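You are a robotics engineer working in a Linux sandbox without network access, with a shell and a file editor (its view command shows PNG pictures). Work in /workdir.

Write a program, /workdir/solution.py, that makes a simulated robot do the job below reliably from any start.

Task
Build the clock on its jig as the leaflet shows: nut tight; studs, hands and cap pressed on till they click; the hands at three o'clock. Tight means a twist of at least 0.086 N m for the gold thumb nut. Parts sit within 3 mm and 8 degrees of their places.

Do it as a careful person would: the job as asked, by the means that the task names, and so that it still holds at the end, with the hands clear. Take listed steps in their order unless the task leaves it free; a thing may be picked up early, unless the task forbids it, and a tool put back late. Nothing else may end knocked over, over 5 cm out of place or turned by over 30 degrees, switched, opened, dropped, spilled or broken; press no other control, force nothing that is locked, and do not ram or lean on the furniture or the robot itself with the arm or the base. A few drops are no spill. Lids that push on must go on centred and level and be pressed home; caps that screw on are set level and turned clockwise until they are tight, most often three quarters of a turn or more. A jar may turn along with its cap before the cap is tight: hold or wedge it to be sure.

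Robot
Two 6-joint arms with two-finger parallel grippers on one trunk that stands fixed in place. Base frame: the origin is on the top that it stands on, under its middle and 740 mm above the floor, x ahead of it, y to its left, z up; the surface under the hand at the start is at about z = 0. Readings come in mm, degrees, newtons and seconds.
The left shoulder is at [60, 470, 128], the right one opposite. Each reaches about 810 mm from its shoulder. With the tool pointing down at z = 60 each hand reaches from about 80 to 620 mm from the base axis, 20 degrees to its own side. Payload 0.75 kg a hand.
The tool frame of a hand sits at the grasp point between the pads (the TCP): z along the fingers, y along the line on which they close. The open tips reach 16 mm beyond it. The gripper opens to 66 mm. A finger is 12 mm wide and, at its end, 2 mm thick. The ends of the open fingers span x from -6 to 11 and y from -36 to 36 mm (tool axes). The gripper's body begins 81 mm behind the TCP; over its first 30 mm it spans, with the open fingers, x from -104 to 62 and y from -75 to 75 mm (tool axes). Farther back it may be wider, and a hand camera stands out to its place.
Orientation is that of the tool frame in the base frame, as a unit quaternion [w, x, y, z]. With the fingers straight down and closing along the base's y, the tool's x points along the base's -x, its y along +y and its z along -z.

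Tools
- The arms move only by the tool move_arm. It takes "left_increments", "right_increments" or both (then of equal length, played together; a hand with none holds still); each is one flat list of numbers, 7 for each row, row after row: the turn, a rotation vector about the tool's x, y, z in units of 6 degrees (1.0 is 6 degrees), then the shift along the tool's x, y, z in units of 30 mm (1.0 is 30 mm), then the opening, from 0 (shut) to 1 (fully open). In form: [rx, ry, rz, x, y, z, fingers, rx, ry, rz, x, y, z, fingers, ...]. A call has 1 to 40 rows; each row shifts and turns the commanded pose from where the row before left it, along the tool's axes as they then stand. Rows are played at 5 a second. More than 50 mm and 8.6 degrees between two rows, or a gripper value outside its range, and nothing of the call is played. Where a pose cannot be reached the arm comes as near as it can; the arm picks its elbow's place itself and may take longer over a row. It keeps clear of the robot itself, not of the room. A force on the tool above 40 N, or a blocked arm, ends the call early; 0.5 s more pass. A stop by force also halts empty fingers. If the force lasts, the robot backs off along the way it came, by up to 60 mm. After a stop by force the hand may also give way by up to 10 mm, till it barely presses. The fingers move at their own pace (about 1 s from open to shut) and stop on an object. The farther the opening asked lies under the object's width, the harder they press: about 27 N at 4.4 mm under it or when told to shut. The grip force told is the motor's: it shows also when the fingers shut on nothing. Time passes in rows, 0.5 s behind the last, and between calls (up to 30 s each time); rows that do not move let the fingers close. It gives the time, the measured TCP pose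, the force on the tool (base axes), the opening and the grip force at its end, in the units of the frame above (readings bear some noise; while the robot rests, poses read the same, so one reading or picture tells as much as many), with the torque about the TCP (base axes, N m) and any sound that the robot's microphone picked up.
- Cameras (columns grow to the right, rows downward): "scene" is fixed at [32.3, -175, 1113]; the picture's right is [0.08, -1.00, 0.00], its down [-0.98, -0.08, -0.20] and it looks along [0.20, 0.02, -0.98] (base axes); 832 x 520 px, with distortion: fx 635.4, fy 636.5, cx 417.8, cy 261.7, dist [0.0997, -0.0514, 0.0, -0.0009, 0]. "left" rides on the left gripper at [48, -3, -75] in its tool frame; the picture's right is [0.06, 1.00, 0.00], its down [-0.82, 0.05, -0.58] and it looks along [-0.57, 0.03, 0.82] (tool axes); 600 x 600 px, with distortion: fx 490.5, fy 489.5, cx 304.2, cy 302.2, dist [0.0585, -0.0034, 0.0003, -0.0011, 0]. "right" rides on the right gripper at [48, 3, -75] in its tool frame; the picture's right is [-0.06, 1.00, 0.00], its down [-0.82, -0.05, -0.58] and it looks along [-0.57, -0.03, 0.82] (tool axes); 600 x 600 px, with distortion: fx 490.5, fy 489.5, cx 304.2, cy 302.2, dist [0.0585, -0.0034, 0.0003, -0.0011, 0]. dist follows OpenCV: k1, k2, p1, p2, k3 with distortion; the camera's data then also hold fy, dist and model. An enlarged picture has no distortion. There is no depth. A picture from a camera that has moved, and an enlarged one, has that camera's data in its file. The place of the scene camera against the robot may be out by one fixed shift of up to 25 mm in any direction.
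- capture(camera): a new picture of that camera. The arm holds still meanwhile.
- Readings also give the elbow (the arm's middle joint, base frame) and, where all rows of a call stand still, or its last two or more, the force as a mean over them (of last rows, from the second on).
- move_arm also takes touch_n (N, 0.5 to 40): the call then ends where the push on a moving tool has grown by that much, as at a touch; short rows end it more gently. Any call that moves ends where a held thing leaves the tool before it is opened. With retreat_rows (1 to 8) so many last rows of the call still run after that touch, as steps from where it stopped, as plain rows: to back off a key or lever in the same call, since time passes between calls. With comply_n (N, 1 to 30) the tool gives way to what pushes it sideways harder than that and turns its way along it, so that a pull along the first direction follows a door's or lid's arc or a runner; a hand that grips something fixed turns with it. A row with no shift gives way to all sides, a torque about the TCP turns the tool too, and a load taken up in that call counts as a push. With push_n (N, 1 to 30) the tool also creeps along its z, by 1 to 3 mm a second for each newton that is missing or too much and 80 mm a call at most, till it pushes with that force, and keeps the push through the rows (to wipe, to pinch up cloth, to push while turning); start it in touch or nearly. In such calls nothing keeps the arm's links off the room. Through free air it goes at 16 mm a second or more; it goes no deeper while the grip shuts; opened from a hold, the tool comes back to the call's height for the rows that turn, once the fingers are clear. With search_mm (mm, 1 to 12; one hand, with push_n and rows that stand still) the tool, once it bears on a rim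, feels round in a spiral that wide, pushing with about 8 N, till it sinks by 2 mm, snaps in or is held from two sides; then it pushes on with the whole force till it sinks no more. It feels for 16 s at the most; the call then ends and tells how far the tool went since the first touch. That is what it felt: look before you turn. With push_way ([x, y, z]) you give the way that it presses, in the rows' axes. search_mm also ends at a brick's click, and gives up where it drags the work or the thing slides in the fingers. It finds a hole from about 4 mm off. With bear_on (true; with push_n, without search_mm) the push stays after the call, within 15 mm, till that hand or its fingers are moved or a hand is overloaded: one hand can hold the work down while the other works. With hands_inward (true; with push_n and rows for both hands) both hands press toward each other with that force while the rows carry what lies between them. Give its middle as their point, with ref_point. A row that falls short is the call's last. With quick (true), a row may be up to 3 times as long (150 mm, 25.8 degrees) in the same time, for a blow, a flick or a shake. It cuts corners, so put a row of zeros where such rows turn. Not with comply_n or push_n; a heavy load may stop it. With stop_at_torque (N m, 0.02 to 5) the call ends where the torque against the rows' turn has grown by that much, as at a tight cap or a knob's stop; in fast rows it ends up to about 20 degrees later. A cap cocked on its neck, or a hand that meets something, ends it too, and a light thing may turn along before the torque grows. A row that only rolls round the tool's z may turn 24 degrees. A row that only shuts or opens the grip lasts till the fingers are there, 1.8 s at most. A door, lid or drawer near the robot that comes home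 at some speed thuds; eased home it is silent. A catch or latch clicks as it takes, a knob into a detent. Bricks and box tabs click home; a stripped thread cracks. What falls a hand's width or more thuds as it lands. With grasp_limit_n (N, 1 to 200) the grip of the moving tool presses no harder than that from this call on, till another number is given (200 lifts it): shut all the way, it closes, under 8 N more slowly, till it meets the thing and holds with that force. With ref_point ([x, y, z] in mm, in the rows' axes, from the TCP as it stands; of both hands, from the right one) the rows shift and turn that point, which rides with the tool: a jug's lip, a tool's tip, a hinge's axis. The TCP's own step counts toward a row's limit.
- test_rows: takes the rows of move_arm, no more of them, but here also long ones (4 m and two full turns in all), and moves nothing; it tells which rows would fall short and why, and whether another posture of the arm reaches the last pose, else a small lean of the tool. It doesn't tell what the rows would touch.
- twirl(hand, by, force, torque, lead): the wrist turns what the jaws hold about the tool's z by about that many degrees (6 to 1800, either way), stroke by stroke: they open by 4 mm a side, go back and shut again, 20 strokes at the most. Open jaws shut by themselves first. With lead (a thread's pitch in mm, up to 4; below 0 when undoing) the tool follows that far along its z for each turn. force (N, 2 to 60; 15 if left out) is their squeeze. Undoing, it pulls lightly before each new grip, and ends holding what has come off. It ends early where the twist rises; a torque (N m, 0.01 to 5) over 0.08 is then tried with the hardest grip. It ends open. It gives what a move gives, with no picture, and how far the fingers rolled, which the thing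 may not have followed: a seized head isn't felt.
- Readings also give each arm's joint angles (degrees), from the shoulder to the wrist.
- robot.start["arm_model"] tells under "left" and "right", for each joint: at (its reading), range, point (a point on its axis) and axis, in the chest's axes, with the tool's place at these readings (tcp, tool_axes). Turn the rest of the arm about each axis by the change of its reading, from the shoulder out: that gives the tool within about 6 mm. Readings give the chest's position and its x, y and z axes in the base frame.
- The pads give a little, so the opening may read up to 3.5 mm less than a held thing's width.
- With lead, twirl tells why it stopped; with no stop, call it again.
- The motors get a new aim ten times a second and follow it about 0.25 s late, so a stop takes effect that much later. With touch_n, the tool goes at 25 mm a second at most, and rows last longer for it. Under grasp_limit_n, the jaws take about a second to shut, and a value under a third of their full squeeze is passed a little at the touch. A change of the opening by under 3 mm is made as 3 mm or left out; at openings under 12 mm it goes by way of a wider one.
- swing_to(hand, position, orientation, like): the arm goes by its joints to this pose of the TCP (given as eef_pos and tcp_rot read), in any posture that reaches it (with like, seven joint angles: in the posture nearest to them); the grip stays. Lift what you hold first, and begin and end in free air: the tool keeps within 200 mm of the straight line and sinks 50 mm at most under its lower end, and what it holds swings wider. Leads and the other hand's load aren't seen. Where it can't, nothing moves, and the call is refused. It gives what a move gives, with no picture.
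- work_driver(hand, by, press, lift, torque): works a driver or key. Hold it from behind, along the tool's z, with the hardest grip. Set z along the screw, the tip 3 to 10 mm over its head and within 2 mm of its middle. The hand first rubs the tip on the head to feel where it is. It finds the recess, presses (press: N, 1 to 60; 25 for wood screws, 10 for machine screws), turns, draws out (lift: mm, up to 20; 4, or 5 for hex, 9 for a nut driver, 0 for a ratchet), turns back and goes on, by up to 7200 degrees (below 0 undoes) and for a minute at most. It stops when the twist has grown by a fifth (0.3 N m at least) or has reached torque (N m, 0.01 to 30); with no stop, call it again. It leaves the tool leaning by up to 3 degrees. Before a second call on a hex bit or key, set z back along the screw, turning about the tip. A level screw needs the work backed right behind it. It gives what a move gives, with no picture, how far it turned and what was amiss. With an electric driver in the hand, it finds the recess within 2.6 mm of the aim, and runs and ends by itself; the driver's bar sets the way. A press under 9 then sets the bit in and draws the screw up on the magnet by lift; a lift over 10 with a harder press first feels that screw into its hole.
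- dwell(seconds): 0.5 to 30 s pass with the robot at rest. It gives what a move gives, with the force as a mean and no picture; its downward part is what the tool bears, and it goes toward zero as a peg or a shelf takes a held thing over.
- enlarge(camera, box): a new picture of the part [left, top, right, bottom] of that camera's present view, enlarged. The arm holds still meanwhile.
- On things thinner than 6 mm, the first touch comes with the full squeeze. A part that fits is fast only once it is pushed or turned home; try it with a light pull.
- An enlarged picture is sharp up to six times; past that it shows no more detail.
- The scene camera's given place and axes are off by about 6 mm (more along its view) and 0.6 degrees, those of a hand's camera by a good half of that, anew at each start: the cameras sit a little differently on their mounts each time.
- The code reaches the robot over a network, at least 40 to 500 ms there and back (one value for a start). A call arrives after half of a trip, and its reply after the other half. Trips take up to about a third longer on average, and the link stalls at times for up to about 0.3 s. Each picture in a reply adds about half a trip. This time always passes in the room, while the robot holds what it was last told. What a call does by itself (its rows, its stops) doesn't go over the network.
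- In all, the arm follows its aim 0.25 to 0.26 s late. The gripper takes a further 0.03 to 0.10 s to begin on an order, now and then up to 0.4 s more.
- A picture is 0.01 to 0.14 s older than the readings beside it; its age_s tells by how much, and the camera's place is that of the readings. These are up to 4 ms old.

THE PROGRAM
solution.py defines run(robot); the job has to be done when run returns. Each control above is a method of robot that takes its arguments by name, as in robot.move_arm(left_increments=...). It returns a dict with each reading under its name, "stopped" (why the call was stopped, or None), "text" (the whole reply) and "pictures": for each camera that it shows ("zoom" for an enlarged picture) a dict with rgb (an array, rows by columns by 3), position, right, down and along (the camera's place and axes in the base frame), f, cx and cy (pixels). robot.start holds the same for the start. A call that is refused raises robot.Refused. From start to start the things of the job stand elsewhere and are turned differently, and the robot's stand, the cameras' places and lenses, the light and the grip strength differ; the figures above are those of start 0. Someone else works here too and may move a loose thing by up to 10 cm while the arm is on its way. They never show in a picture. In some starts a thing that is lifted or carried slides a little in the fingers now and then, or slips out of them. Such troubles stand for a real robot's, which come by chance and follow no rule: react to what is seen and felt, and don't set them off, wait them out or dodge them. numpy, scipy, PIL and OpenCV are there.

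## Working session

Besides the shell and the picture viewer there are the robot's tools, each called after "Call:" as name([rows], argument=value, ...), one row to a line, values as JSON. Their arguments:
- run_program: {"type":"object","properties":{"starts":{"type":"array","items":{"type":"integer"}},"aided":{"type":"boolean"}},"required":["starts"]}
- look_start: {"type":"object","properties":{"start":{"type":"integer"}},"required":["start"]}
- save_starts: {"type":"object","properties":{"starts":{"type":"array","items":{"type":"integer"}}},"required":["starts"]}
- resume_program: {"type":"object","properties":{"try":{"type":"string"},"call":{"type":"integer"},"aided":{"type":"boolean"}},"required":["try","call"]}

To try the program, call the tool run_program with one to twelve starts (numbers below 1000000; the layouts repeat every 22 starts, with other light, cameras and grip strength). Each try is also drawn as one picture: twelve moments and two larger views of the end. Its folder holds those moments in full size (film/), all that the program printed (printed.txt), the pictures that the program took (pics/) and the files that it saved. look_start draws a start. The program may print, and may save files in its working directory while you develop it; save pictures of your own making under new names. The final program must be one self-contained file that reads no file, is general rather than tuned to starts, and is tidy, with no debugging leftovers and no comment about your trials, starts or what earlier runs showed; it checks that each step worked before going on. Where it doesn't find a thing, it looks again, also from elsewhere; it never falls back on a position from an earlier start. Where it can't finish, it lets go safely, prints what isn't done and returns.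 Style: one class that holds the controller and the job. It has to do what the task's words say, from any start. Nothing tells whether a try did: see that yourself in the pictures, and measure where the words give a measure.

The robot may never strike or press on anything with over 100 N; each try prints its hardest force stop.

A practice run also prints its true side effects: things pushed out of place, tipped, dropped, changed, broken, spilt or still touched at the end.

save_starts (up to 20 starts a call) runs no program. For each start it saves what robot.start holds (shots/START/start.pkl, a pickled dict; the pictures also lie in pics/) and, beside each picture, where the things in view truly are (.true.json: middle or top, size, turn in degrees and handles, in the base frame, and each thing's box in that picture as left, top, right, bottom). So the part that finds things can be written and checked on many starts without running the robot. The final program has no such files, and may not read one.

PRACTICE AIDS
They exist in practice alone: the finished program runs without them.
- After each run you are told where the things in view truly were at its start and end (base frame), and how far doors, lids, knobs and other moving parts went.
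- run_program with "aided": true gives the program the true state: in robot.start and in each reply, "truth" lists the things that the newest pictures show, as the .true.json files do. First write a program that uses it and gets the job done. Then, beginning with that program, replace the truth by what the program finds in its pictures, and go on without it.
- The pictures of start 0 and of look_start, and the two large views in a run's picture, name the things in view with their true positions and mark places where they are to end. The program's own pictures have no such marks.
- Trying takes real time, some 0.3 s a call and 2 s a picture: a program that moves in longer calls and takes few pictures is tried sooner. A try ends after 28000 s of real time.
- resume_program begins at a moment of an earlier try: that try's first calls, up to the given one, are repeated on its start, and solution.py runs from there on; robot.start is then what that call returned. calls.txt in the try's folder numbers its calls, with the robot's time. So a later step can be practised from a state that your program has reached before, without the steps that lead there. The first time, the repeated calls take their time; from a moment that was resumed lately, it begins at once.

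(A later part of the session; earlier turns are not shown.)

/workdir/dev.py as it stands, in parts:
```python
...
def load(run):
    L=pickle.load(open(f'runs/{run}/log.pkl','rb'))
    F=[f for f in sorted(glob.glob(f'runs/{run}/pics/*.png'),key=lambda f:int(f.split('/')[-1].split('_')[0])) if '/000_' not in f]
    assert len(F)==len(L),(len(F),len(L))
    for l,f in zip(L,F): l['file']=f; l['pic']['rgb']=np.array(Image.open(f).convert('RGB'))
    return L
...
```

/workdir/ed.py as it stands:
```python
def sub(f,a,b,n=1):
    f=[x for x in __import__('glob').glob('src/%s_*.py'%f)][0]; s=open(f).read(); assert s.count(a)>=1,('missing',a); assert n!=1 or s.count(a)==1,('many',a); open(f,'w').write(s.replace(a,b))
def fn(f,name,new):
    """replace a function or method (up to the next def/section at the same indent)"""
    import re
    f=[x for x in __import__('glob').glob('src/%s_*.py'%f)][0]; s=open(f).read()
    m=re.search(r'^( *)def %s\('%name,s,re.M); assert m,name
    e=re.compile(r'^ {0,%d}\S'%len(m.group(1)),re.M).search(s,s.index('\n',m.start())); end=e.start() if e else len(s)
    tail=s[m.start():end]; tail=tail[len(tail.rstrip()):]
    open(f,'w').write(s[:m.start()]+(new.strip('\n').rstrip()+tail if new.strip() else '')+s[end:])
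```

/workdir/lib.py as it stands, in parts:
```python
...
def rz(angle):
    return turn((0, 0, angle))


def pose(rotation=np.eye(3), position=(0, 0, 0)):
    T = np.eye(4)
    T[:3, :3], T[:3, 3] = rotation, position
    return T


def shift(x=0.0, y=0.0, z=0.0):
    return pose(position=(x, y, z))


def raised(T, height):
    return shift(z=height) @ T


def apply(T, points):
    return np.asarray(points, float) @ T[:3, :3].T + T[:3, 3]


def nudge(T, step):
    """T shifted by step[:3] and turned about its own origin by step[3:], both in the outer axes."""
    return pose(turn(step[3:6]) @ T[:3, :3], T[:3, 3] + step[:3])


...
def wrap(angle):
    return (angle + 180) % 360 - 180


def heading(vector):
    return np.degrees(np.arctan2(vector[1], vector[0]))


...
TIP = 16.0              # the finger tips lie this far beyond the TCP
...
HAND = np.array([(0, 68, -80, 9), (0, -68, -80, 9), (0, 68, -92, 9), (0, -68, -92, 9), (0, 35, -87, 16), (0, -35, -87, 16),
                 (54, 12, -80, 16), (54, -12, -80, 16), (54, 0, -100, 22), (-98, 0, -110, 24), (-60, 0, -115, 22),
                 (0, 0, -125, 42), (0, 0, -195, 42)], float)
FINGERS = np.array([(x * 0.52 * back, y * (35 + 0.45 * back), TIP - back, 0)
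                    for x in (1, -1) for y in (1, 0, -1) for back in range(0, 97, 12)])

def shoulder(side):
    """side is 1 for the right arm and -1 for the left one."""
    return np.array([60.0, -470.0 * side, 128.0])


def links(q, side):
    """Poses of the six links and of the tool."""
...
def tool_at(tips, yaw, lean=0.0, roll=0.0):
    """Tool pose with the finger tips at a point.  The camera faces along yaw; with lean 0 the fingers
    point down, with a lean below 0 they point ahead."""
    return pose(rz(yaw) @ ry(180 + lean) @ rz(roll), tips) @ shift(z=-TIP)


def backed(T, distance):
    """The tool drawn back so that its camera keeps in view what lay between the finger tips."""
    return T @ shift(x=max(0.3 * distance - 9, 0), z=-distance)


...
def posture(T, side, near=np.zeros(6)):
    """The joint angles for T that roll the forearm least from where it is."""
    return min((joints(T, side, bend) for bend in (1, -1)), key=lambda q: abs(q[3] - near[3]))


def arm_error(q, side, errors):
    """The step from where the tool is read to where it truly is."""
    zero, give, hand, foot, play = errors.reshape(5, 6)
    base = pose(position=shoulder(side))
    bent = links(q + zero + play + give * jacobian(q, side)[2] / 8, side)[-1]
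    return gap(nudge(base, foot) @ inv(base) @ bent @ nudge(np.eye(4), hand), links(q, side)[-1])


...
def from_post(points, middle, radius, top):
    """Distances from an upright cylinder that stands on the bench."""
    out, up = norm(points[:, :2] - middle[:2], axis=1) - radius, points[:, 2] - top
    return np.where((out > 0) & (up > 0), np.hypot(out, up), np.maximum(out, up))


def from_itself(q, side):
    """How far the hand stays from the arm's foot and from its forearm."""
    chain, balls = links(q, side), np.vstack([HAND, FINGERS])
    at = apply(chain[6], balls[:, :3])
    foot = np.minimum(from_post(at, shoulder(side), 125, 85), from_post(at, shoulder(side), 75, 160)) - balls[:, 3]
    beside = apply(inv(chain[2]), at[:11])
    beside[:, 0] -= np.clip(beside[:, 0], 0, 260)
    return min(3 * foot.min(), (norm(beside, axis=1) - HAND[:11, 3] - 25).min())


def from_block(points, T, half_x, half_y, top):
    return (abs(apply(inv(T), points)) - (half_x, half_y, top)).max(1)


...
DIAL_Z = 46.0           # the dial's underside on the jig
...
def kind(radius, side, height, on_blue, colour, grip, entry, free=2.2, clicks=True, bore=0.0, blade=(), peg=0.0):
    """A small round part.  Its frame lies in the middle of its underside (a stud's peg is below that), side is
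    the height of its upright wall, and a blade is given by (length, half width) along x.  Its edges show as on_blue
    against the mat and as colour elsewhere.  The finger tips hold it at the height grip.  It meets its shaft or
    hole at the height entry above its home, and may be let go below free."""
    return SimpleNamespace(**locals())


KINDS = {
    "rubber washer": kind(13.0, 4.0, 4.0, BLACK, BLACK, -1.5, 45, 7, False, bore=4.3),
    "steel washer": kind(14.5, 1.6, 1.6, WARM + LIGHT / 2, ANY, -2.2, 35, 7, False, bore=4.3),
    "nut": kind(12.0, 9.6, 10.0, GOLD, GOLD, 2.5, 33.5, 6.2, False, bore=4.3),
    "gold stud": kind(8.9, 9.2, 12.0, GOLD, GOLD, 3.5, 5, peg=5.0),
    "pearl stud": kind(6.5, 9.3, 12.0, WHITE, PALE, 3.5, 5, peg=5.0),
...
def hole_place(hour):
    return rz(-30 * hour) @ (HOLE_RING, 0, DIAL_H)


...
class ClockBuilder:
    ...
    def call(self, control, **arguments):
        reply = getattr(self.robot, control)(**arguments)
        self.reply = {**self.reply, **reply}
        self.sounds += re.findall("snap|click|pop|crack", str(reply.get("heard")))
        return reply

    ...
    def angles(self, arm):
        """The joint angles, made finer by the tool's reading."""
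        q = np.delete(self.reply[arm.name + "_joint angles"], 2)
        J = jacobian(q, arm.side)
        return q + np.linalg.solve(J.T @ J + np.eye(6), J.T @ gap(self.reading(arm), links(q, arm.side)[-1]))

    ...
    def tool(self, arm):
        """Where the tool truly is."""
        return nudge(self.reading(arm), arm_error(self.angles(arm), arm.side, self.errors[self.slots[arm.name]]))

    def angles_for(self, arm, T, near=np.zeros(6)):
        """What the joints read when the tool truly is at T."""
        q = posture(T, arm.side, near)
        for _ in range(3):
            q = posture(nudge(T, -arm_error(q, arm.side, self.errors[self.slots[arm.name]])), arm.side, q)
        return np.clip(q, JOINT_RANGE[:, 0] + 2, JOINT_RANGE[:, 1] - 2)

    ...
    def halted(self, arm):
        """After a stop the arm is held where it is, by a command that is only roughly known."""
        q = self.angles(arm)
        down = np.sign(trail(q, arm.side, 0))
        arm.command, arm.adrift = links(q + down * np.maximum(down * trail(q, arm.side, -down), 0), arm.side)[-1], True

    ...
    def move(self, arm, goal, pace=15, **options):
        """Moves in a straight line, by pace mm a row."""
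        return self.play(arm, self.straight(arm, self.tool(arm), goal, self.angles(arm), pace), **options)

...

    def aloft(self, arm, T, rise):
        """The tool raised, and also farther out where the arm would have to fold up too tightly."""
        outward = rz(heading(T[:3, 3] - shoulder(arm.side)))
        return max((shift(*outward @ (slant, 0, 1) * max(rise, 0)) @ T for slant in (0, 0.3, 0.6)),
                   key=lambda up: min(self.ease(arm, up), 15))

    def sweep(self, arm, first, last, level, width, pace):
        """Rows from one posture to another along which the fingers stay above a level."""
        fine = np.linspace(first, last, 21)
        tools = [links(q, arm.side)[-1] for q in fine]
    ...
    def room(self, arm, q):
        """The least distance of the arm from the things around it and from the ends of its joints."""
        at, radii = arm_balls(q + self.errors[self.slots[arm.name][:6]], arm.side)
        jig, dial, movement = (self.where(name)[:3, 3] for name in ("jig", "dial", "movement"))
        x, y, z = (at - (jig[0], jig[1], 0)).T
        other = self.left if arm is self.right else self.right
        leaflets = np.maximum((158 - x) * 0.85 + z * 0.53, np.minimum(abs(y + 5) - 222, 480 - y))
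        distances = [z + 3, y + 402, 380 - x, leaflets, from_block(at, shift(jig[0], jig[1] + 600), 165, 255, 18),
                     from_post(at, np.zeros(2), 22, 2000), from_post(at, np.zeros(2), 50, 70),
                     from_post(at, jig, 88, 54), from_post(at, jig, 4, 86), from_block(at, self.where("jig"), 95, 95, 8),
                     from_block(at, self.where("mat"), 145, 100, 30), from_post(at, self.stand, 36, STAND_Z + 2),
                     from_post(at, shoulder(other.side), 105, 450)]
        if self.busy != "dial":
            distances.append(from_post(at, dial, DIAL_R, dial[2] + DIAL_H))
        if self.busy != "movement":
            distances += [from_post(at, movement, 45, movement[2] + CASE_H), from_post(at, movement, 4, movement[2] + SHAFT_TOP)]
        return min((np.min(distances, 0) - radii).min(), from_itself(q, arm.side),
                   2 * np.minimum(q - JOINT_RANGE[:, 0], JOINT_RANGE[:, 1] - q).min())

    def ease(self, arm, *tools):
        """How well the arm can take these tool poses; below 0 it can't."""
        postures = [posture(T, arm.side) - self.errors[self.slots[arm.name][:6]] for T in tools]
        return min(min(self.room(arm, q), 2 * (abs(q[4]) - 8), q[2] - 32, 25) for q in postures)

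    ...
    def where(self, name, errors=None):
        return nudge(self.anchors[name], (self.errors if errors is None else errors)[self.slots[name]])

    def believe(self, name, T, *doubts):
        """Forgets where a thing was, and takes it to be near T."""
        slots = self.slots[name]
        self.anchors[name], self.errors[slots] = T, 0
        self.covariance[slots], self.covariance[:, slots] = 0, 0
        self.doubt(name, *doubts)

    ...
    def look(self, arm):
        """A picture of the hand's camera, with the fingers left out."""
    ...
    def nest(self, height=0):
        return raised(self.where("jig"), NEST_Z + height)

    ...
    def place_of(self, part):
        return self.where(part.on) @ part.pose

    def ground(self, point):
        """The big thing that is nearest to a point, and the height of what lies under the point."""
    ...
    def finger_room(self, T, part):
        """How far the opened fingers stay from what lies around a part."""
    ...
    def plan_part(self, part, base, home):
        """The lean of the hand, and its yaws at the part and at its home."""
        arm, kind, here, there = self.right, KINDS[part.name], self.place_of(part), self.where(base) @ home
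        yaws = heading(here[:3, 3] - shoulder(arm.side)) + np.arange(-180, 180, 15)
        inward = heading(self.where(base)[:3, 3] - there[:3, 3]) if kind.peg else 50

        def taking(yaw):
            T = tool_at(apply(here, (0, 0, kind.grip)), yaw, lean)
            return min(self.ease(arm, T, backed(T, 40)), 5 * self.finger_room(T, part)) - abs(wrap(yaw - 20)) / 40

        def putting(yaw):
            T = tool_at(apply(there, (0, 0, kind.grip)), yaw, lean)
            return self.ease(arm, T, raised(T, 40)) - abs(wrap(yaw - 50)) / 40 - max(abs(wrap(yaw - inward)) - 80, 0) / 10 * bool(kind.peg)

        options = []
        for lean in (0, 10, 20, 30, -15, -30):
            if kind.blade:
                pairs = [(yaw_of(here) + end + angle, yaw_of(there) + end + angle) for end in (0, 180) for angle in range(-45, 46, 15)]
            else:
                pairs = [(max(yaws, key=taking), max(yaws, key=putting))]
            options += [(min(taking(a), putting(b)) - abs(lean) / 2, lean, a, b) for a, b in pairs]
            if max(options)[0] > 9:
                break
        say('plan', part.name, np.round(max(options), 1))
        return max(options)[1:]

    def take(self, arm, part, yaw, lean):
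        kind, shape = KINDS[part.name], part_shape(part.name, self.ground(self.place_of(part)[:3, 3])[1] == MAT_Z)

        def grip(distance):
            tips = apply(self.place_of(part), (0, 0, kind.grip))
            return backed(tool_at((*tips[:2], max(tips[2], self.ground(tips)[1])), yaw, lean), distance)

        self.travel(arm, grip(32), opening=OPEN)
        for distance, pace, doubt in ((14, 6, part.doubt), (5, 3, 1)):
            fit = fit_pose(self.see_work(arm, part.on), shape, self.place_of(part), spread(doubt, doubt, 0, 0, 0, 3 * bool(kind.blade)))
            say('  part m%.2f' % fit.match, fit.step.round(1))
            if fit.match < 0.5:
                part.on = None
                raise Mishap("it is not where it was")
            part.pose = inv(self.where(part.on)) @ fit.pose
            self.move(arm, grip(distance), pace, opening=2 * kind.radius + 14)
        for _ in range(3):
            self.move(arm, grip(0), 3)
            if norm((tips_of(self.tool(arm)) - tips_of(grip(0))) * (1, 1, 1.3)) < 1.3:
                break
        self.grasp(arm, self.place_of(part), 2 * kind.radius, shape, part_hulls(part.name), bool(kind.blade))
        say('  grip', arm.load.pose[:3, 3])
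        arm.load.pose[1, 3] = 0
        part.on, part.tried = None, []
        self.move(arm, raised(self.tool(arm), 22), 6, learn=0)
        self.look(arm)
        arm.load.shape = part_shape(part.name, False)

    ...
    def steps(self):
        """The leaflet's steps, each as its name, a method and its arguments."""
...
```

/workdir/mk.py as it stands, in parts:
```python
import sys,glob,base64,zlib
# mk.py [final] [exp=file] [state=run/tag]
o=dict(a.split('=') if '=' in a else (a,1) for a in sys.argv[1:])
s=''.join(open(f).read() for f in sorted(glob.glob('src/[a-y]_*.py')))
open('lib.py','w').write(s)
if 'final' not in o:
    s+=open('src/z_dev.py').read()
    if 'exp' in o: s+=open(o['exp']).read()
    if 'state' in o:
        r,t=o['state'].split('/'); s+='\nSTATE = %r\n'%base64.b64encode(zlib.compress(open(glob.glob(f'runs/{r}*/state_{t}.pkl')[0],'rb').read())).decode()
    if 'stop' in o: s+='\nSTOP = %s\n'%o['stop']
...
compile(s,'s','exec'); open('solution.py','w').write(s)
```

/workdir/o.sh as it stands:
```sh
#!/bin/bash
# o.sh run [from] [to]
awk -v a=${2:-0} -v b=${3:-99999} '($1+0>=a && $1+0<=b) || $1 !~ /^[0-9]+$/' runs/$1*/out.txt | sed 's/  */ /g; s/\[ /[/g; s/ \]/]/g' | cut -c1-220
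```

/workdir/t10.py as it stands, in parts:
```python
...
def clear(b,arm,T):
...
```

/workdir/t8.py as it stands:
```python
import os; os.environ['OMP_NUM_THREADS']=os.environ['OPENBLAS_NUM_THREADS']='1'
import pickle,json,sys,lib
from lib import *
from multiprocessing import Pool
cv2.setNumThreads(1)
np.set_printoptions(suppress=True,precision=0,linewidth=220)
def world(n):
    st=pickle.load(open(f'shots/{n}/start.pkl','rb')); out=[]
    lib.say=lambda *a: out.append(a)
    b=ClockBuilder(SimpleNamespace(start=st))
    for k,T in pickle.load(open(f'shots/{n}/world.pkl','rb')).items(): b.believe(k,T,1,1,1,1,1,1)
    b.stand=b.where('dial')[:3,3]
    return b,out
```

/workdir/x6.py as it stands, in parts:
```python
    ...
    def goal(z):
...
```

```bash
cd /workdir && cat runs/036*/out.txt
```

```text
0 fingers 27 -> 27.0 0.0
27 -495 180 175 170 172 175 180 184
27 -470 182 178 171 172 176 180 183
27 -453 178 175 169 172 175 180 183
27 -440 179 174 169 170 172 177 181
27 -420 180 176 170 168 167 168 171
27 lean 20 175 176 177 177 179 179 179 179 179 160
27 lean 31 170 172 175 176 178 178 178 178 176 160
27 lean 39 169 171 174 177 179 179 179 179 174 160
0 fingers 13 -> 13.0 0.1
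13 -495 178 175 171 173 175 178 180
13 -470 178 176 171 170 174 175 178
13 -453 173 171 170 171 174 177 179
13 -440 176 174 170 170 172 175 177
13 -420 176 174 169 168 167 168 169
13 lean 20 175 176 177 177 179 179 179 179 178 160
13 lean 31 170 172 174 175 178 178 178 178 176 160
13 lean 39 169 171 174 177 178 178 178 178 174 160
0 fingers 66 -> 66.0 0.1
66 lean 20 173 174 175 176 178 178 178 178 177 160
66 lean 31 167 169 172 174 177 177 177 177 175 160
66 lean 39 167 170 172 176 177 177 177 177 173 160
```

```bash
cd /workdir && cat > e.py <<'E'
from ed import *
sub('a','''FINGERS = np.array([(x * 0.52 * back, y * (35 + 0.45 * back), TIP - back, 0)
                    for x in (1, -1) for y in (1, 0, -1) for back in range(0, 97, 12)])''',
'''FINGERS = np.array([(slope * back, y * (33 + 0.45 * back), TIP - back, 0)
                    for slope in (0.33, -0.52) for y in (1, 0, -1) for back in range(0, 97, 12)])''')
fn('a','from_itself','''
def from_foot(T, side):
    """How far the hand stays from the eight-sided foot of its arm, beyond what the robot keeps clear."""
    balls = np.vstack([HAND, FINGERS])
    at = apply(T, balls[:, :3])
    x, y = abs(at - shoulder(side))[:, :2].T
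    beside = np.max([x, y, (x + y) / np.sqrt(2)], 0) - 116 + 0.4 * np.maximum(30 - at[:, 2], 0)
    return (np.minimum(np.maximum(beside, at[:, 2] - 92), from_post(at, shoulder(side), 75, 160)) - balls[:, 3]).min()


def from_itself(q, side):
    """How well the hand stays clear of the arm's foot and of its forearm."""
    chain = links(q, side)
    beside = apply(inv(chain[2]) @ chain[6], HAND[:11, :3])
    beside[:, 0] -= np.clip(beside[:, 0], 0, 260)
    return min(3 * from_foot(chain[6], side), (norm(beside, axis=1) - HAND[:11, 3] - 25).min())
''')
fn('d','aloft','''
    def aloft(self, arm, T, rise):
        """The tool raised, and also farther out where it would come too near the arm's foot."""
        def lifted(slant, rise):
            return shift(*rz(heading(T[:3, 3] - shoulder(arm.side))) @ (slant, 0, 1) * max(rise, 0)) @ T

        return lifted(max((0, 0.3, 0.6), key=lambda slant: min(
            self.ease(arm, lifted(slant, rise)), 3 * from_foot(self.as_read(arm, lifted(slant, 20)), arm.side), 15)), rise)
''')
sub('d','''        postures = [posture(T, arm.side) - self.errors[self.slots[arm.name][:6]] for T in tools]''','''        postures = [posture(self.as_read(arm, T), arm.side) for T in tools]''')
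sub('d','''    def angles_for(self''','''    def as_read(self, arm, T):
        """About where the tool is read when it truly is at T."""
        return nudge(T, -arm_error(posture(T, arm.side), arm.side, self.errors[self.slots[arm.name]]))

    def angles_for(self''')
sub('d','from_block(at, self.where("mat"), 145, 100, 30)','from_block(at, self.where("mat"), 145, 100, 28)')
sub('e','+ np.arange(-180, 180, 15)','+ np.r_[-180:-15:15, -15:15:3, 15:180:15]')
sub('e','''            tips = apply(self.place_of(part), (0, 0, kind.grip))
            return backed(tool_at((*tips[:2], max(tips[2], self.ground(tips)[1])), yaw, lean), distance)
''','''            tips = apply(self.place_of(part), (0, 0, kind.grip))
            T = tool_at((*tips[:2], max(tips[2], self.ground(tips)[1])), yaw, lean)
            return shift(np.clip(-from_foot(self.as_read(arm, T), arm.side), 0, 2.5)) @ backed(T, distance)
''')
sub('e','''        self.move(arm, raised(self.tool(arm), 22), 6, learn=0)
        self.look(arm)''','''        self.move(arm, self.aloft(arm, self.tool(arm), 22) if lean > 15 else raised(self.tool(arm), 22), 6, learn=0)
        self.look(arm)''')
E
python3 e.py && python3 mk.py && cat > t16.py <<'E'
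from t8 import *
import glob,time
np.set_printoptions(precision=1)
D=pickle.load(open(glob.glob('runs/036*/guard.pkl')[0],'rb'))
print(np.percentile([from_foot(tool_at((v,y,z),yaw,lean),1) for y,z,yaw,lean,op,v in D if abs(yaw)<10],[0,10,50,90,100]))
def job(n):
    b,out=world(n); b.believe('dial',raised(b.where('jig'),DIAL_Z),1,1,1,1,1,1); b.believe('movement',b.nest(),1,1,1,1,1,1)
    for k,p in enumerate([p for p in b.parts if KINDS[p.name].peg]): p.name='gold stud' if k in (2,5,8,10) else 'pearl stud'
    t=time.time()
    for s in b.steps():
        if len(s)==5: b.plan_part(*s[2:]); s[2].on,s[2].pose,s[2].placed=s[3],s[4],True
    return n,round(time.time()-t),[(o[1][:5],*o[2].round().astype(int).tolist()) for o in out if o[2][0]<7]
if __name__=='__main__':
    for r in Pool(2).map(job,range(22)): print(*r)
E
python3 t16.py
```

```text
[-5.6 -1.3  0.8  2.2  8. ]
0 7 []
1 8 []
2 6 []
3 10 [('pearl', -6, 10, -1, 140)]
4 7 []
5 6 []
6 7 []
7 6 []
8 8 []
9 5 []
10 8 []
11 9 [('pearl', 2, 30, 22, 127)]
12 6 []
13 5 []
14 7 []
15 6 []
16 7 []
17 6 []
18 6 []
19 6 []
20 9 [('pearl', -9, 20, 17, 137)]
21 7 []
```

```bash
cd /workdir && cat > t17.py <<'E'
from t8 import *
def job(n):
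    b,out=world(n); b.believe('dial',raised(b.where('jig'),DIAL_Z),1,1,1,1,1,1); b.believe('movement',b.nest(),1,1,1,1,1,1); arm=b.right; o=[]
    for h in range(12):
        there=b.where('dial')@pose(position=hole_place(h)); inward=heading(b.where('dial')[:3,3]-there[:3,3])
        def putting(yaw):
            T = tool_at(apply(there, (0, 0, 3.5)), yaw, 30)
            return b.ease(arm, T, raised(T, 40)) - abs(wrap(yaw - 50)) / 40 - max(abs(wrap(yaw - inward)) - 80, 0) / 10
        y=max(range(-180,180,15),key=putting); o.append('%3.0f@%4d'%(putting(y),wrap(y-inward)))
    return '%2d %3.0f'%(n,b.where('jig')[0,3]),*o
if __name__=='__main__':
    for r in Pool(2).map(job,(0,3,6,8,10,11,14,17,19,20,21)): print(*r)
E
python3 t17.py
```

```text
 0 282  24@ -75  24@ -75  25@ -75  25@ -45  25@ -15  25@  14  25@  44  25@  74  24@  74  23@  74  23@  74  23@ -75
 3 281  24@ -75  24@ -75  25@ -75  25@ -45  25@ -15  25@  14  25@  44  25@  74  24@  74  23@  74  23@  74  23@ -75
 6 300  24@ -74  24@ -74  25@ -74  25@ -44  25@ -14  25@  15  25@  45  25@  75  24@  75  23@  75  23@  75  23@ -74
 8 284  24@ -74  24@ -74  25@ -74  25@ -44  25@ -14  25@  15  25@  45  25@  75  24@  75  23@  75  23@  75  23@ -74
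10 306  24@ -75  24@ -75  25@ -75  25@ -45  25@ -15  25@  14  25@  44  25@  74  24@  74  23@  74  23@  74  23@ -75
11 336  24@ -74  24@ -74  25@ -74  25@ -44  25@ -14  25@  15  25@  45  25@  75  24@  75  23@  75  23@  75  23@ -74
14 304  24@ -74  24@ -74  25@ -74  25@ -44  25@ -14  25@  15  25@  45  25@  75  24@  75  23@  75  23@  75  23@ -74
17 311  24@ -74  24@ -74  25@ -74  25@ -44  25@ -14  25@  15  25@  45  25@  75  24@  75  23@  75  23@  75  23@ -74
19 308  24@ -75  24@ -75  25@ -75  25@ -45  25@ -15  25@  14  25@  44  25@  74  24@  74  23@  74  23@  74  23@ -75
20 296  24@ -74  24@ -74  25@ -74  25@ -44  25@ -14  25@  15  25@  45  25@  75  24@  75  23@  75  23@  75  23@ -74
21 341  24@ -74  24@ -74  25@ -74  25@ -44  25@ -14  25@  15  25@  45  25@  75  24@  75  23@  75  23@  75  23@ -74
```

```bash
cd /workdir && cat > t17.py <<'E'
from t8 import *
for n in (3,20,19):
    b,out=world(n); b.believe('dial',raised(b.where('jig'),DIAL_Z),1,1,1,1,1,1); b.believe('movement',b.nest(),1,1,1,1,1,1); arm=b.right
    p=b.place_of(b.parts[-1])[:3,3]; print(n,p,b.where('jig')[:3,3])
    for lean in (10,20,30):
      for yaw in (0,10):
        T=tool_at(p+(0,0,3.5),yaw,lean); q=posture(T,1); print(lean,yaw,q,np.array([b.ease(arm,T),b.ease(arm,backed(T,40)),from_foot(T,1),from_foot(backed(T,40),1),from_itself(q,1),b.finger_room(T,b.parts[-1])]))
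E
python3 t17.py
```

```text
3 [ 188. -493.   11.] [ 281. -168.    0.]
10 0 [ -8. -22. 154.  -2.  58.  -7.] [ 0.  0.  1.  5.  2. 21.]
10 10 [ -6. -22. 154.  -3.  57. -14.] [-23.   5.  -8.   2. -23.  22.]
20 0 [ -7. -12. 148.  -3.  64.  -5.] [ 0.  0. 13. 23. 38. 22.]
20 10 [ -3. -13. 149.  -5.  63. -10.] [ 7.  9.  3. 14.  8. 22.]
30 0 [ -6.  -3. 143.  -3.  70.  -4.] [ 0.  0. 16. 29. 47. 18.]
30 10 [ -1.  -3. 143.  -6.  70.  -8.] [ 9. 12.  9. 23. 27. 19.]
20 [ 198. -502.   11.] [ 296. -166.    0.]
10 0 [-10. -19. 152.  -2.  57.  -9.] [-11. -11.  10.  16.  30.  21.]
10 10 [ -8. -19. 152.  -4.  57. -16.] [-7. -7.  0. 12.  0. 22.]
20 0 [ -9. -10. 146.  -3.  64.  -7.] [-11. -11.  15.  33.  46.  22.]
20 10 [ -5. -10. 147.  -6.  63. -12.] [-4. -3. 12. 24. 37. 22.]
30 0 [ -7.  -1. 141.  -4.  70.  -5.] [-11. -11.  17.  40.  50.  17.]
30 10 [ -3.  -2. 141.  -7.  70.  -9.] [-2.  1. 17. 34. 50. 19.]
19 [ 184. -460.   11.] [ 308. -192.    0.]
10 0 [  3. -23. 155.   1.  58.   3.] [-16.   2.  -5.   1. -16.  19.]
10 10 [  6. -23. 155.  -1.  58.  -4.] [-16.   1.  -5.   0. -16.  16.]
20 0 [  3. -13. 149.   1.  64.   2.] [25. 25.  9. 19. 27. 18.]
20 10 [  7. -13. 149.  -1.  64.  -3.] [ 9. 25.  3. 12.  9. 14.]
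30 0 [  2.  -4. 144.   1.  70.   2.] [23. 25. 12. 25. 36. 16.]
30 10 [  7.  -4. 144.  -2.  70.  -2.] [16. 25.  5. 19. 16. 13.]
```

```bash
cd /workdir && cat > e.py <<'E'
from ed import *
sub('e','''- abs(lean) / 2, lean, a, b) for a, b in pairs]
            if max(options)[0] > 9:''','''- abs(lean) / 4, lean, a, b) for a, b in pairs]
            if max(options)[0] > 10:''')
sub('e','np.r_[-180:-15:15, -15:15:3, 15:180:15]','np.r_[-180:-15:15, -15:45:4, 45:180:15]')
E
python3 e.py && python3 mk.py && python3 t16.py | grep pearl; python3 mk.py state=031_start41/17
```

```text
3 10 [('pearl', 7, 30, 15, 140)]
```

Call:
resume_program(try="031_start41", call=555, aided=true)

```text
start 41: the program ran to its end; ended at 1005 s after 120 calls; force stops 0; side effects: none; picture: runs/037_start41/film.png
truly, at the start (base frame, mm): clock movement middle [481.0, 102.0, 30.0], turned 28.0 degrees; poured dial middle [221.0, 7.0, 43.0], turned -38.0 degrees; rubber washer middle [349.0, -348.0, 22.0], turned 76.0 degrees; steel washer middle [336.0, -401.0, 21.0], turned 76.0 degrees; gold thumb nut middle [323.0, -451.0, 16.0], turned 76.0 degrees; gold stud middle [218.0, -464.0, 14.0], turned 76.0 degrees; gold stud middle [274.0, -429.0, 14.0], turned 76.0 degrees; gold stud middle [196.0, -360.0, 14.0], turned 76.0 degrees; gold stud middle [185.0, -406.0, 14.0], turned 76.0 degrees; pearl stud middle [208.0, -313.0, 14.0], turned 76.0 degrees; pearl stud middle [241.0, -371.0, 14.0], turned 76.0 degrees; pearl stud middle [173.0, -453.0, 14.0], turned 76.0 degrees; pearl stud middle [297.0, -335.0, 14.0], turned 76.0 degrees; pearl stud middle [229.0, -417.0, 14.0], turned 76.0 degrees; pearl stud middle [262.0, -475.0, 14.0], turned 76.0 degrees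; pearl stud middle [286.0, -382.0, 14.0], turned 76.0 degrees
truly, at the end (base frame, mm): poured dial middle [298.0, -185.0, 49.0], turned -90.0 degrees; steel washer middle [297.0, -184.0, 53.0], turned 112.0 degrees; gold thumb nut middle [298.0, -185.0, 59.0], turned 73.0 degrees; gold stud middle [298.0, -252.0, 55.0], turned 107.0 degrees; gold stud middle [365.0, -184.0, 55.0], turned 151.0 degrees; gold stud middle [231.0, -185.0, 55.0], turned 107.0 degrees; gold stud middle [297.0, -118.0, 55.0], turned 31.0 degrees; pearl stud middle [331.0, -126.0, 55.0], turned 137.0 degrees; pearl stud middle [239.0, -151.0, 55.0], turned 92.0 degrees; pearl stud middle [355.0, -151.0, 55.0], turned -165.0 degrees; pearl stud middle [356.0, -218.0, 55.0], turned 136.0 degrees; pearl stud middle [264.0, -127.0, 55.0], turned 76.0 degrees; pearl stud middle [264.0, -243.0, 55.0], turned 106.0 degrees; pearl stud middle [331.0, -242.0, 55.0], turned 107.0 degrees; pearl stud middle [240.0, -218.0, 55.0], turned 106.0 degrees; short hour hand middle [297.0, -203.0, 69.0], turned -91.0 degrees
```

```bash
cd /workdir; ls runs | tail -2; ./o.sh 037 0 28 | grep -v TRUE | cut -c1-170
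```

```text
036_start63
037_start41
0 plan pearl stud [-14.1 30. 7.7 126.7]
1 858s travel/take r n15 tips [194.2 -454.1 45.1] err [-0.5 0.1 2.9] 0.2 F [2 -1 4] w 66.1
2 see right mat True m0.78 n59 s0.9 [-0.7 -0.1 -0.4 0.1 -0.1 -0.] [307. -414.6 -0.] y-14.2 t0.0
2 part m1.00 [-0.1 -0.1 -0. -0. 0. 0.]
3 861s take/fit_part r n4 tips [186.5 -456.7 28.5] err [-0.2 -1.2 1.7] 0.2 F [2 -1 4] w 26.9
4 see right mat True m0.69 n42 s0.6 [0. -0.1 0.1 0.1 0. -0.1] [307. -414.6 -0.] y-14.2 t0.0
4 part m1.00 [0.1 -0.1 -0. -0. 0. 0.]
5 863s take/fit_part r n4 tips [182.7 -456.7 19.4] err [0.5 -0.6 0.5] 0.1 F [2 -1 5] w 26.9
6 864s take/fit_part r n2 tips [180.1 -456.6 15.4] err [0.4 -0.2 0.9] 0.1 F [2 -1 5] w 26.9
7 fingers 0 -> 11.2 27.4
7 grip [-0.42 0.45 20.35]
8 867s take/fit_part r n5 tips [191.7 -455.6 39.] err [-1.1 -0.4 1.9] 0.1 F [0 0 -6] w 11.2
9 load m0.84 [-0. 0.1 -0. 0. -0.2 0.] m0.84 [-0. 0.1 -0. 0. -0.2 0.] 0 
10 872s travel/put r n21 tips [359.6 -154.2 78.2] err [-1.8 -0.5 1.3] 0.3 F [0 2 5] w 11.2
11 load m1.00 [-0. -0. 0. -0. -0.1 -0.] m1.00 [-0. -0. 0. -0. -0.1 -0.] 0 
11 see right dial True m0.93 n76 s0.9 [-0.3 0.6 -0.3 -0.1 0. -0.2] [303.6 -188.2 45.8] y-0.4 t0.1
12 875s bring/lower r n4 tips [360.9 -154.1 71.1] err [0. -0.5 3.3] 0.4 F [0 2 4] w 11.2
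13 load m1.00 [-0. -0. 0. -0. -0. -0.] m1.00 [-0. -0. 0. -0. -0. -0.] 0 
13 see right dial True m0.92 n61 s1.1 [0.2 0.1 0.5 0. 0. -0.] [303.6 -188.2 45.8] y-0.4 t0.1
14 876s bring/lower r n3 tips [361.3 -153.6 66.] err [0.5 -0. 1.3] 0.3 F [0 0 4] w 11.2
15 878s bring/lower r n2 tips [360.5 -154.8 62.5] err [-0.3 -1.1 0.3] 0.2 F [0 2 4] w 11.2
16 879s bring/<lambda> r n2 tips [360.6 -154. 59.1] err [-0.2 -0.3 -0.4] 0.2 F [-3 -4 3] w 11.2
16 off [-0.2 -0.4 3.4] 0 0
17 880s bring/<lambda> r n2 tips [360.3 -153.7 57.7] err [-0.5 -0.1 1.5] 0.3 F [3 5 9] w 11.2
17 off [-0.5 -0.1 2.] 0 0
18 !! move_arm None ['heard: snap']
18 881s press/lower r n1 tips [360.5 -153.8 57.5] err [2.5 2. 8.8] 1.4 F [4 6 16] w 11.2
19 881s release/put r n1 tips [360.6 -153.6 56.9] err [0.1 0.1 -0.6] 0.2 F [7 11 -3] w 11.2
20 fingers 25.0 -> 25.2 0.1
21 884s inspect/fit_part r n4 tips [359.5 -156.4 79.1] err [-0.5 -1.7 3.8] 0.2 F [1 0 -7] w 29.1
22 see right dial True m0.95 n103 s1.5 [-0.1 -0.6 0.5 0. -0. -0.2] [303.6 -188.2 45.8] y-0.4 t0.1
22 LEFT pearl stud ['snap'] m1.00 [-0.1 0. 0.7 0. 0. -0.]
22 MARK 18 cpu 6
22 plan hour hand [24.4 0. 45.8 59.6]
23 889s travel/take r n17 tips [406.9 -366.7 45.] err [0.3 -0.6 0.1] 0.4 F [2 1 4] w 66.1
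24 see right mat True m0.99 n74 s1.1 [0.5 -0.4 -0.5 -0.1 0.1 0.] [307. -414.6 -0.] y-14.2 t0.0
24 part m0.99 [-0. -0. -0. 0. 0. 0.]
25 891s take/fit_part r n3 tips [406.1 -367. 29.5] err [-0.9 -1.2 2.2] 0.2 F [2 1 5] w 29.1
26 see right mat True m1.00 n71 s0.9 [-0.1 -0.5 0.4 -0.1 0. -0.1] [307. -414.6 -0.] y-14.2 t0.0
26 part m1.00 [-0.1 -0. -0. 0. 0. 0.1]
27 893s take/fit_part r n4 tips [407.2 -366.6 18.9] err [0.4 -0.8 0.6] 0.2 F [2 0 4] w 29.1
28 894s take/fit_part r n2 tips [407. -366.3 14.] err [0.1 -0.5 0.7] 0.2 F [2 0 5] w 29.1
```

```bash
cd /workdir && cat > e.py <<'E'
from ed import *
fn('d','swing','''
    def swing(self, arm, goal):
        """Goes to a pose given outright, after which the commanded pose is known."""
        x, y, z, w = Rotation.from_matrix(goal[:3, :3]).as_quat()
        like = np.insert(posture(goal, arm.side, self.angles(arm)), 2, 0)
        try:
            self.call("swing_to", hand=arm.name, position=goal[:3, 3].tolist(), orientation=[w, x, y, z], like=like.tolist())
        except self.robot.Refused:
            return
        arm.command, arm.adrift = goal, False
        if self.reply["stopped"]:
            self.halted(arm)
''')
E
python3 e.py && python3 mk.py && rm -rf src_v3 && cp -r src src_v3
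```

```text
(no output)
```

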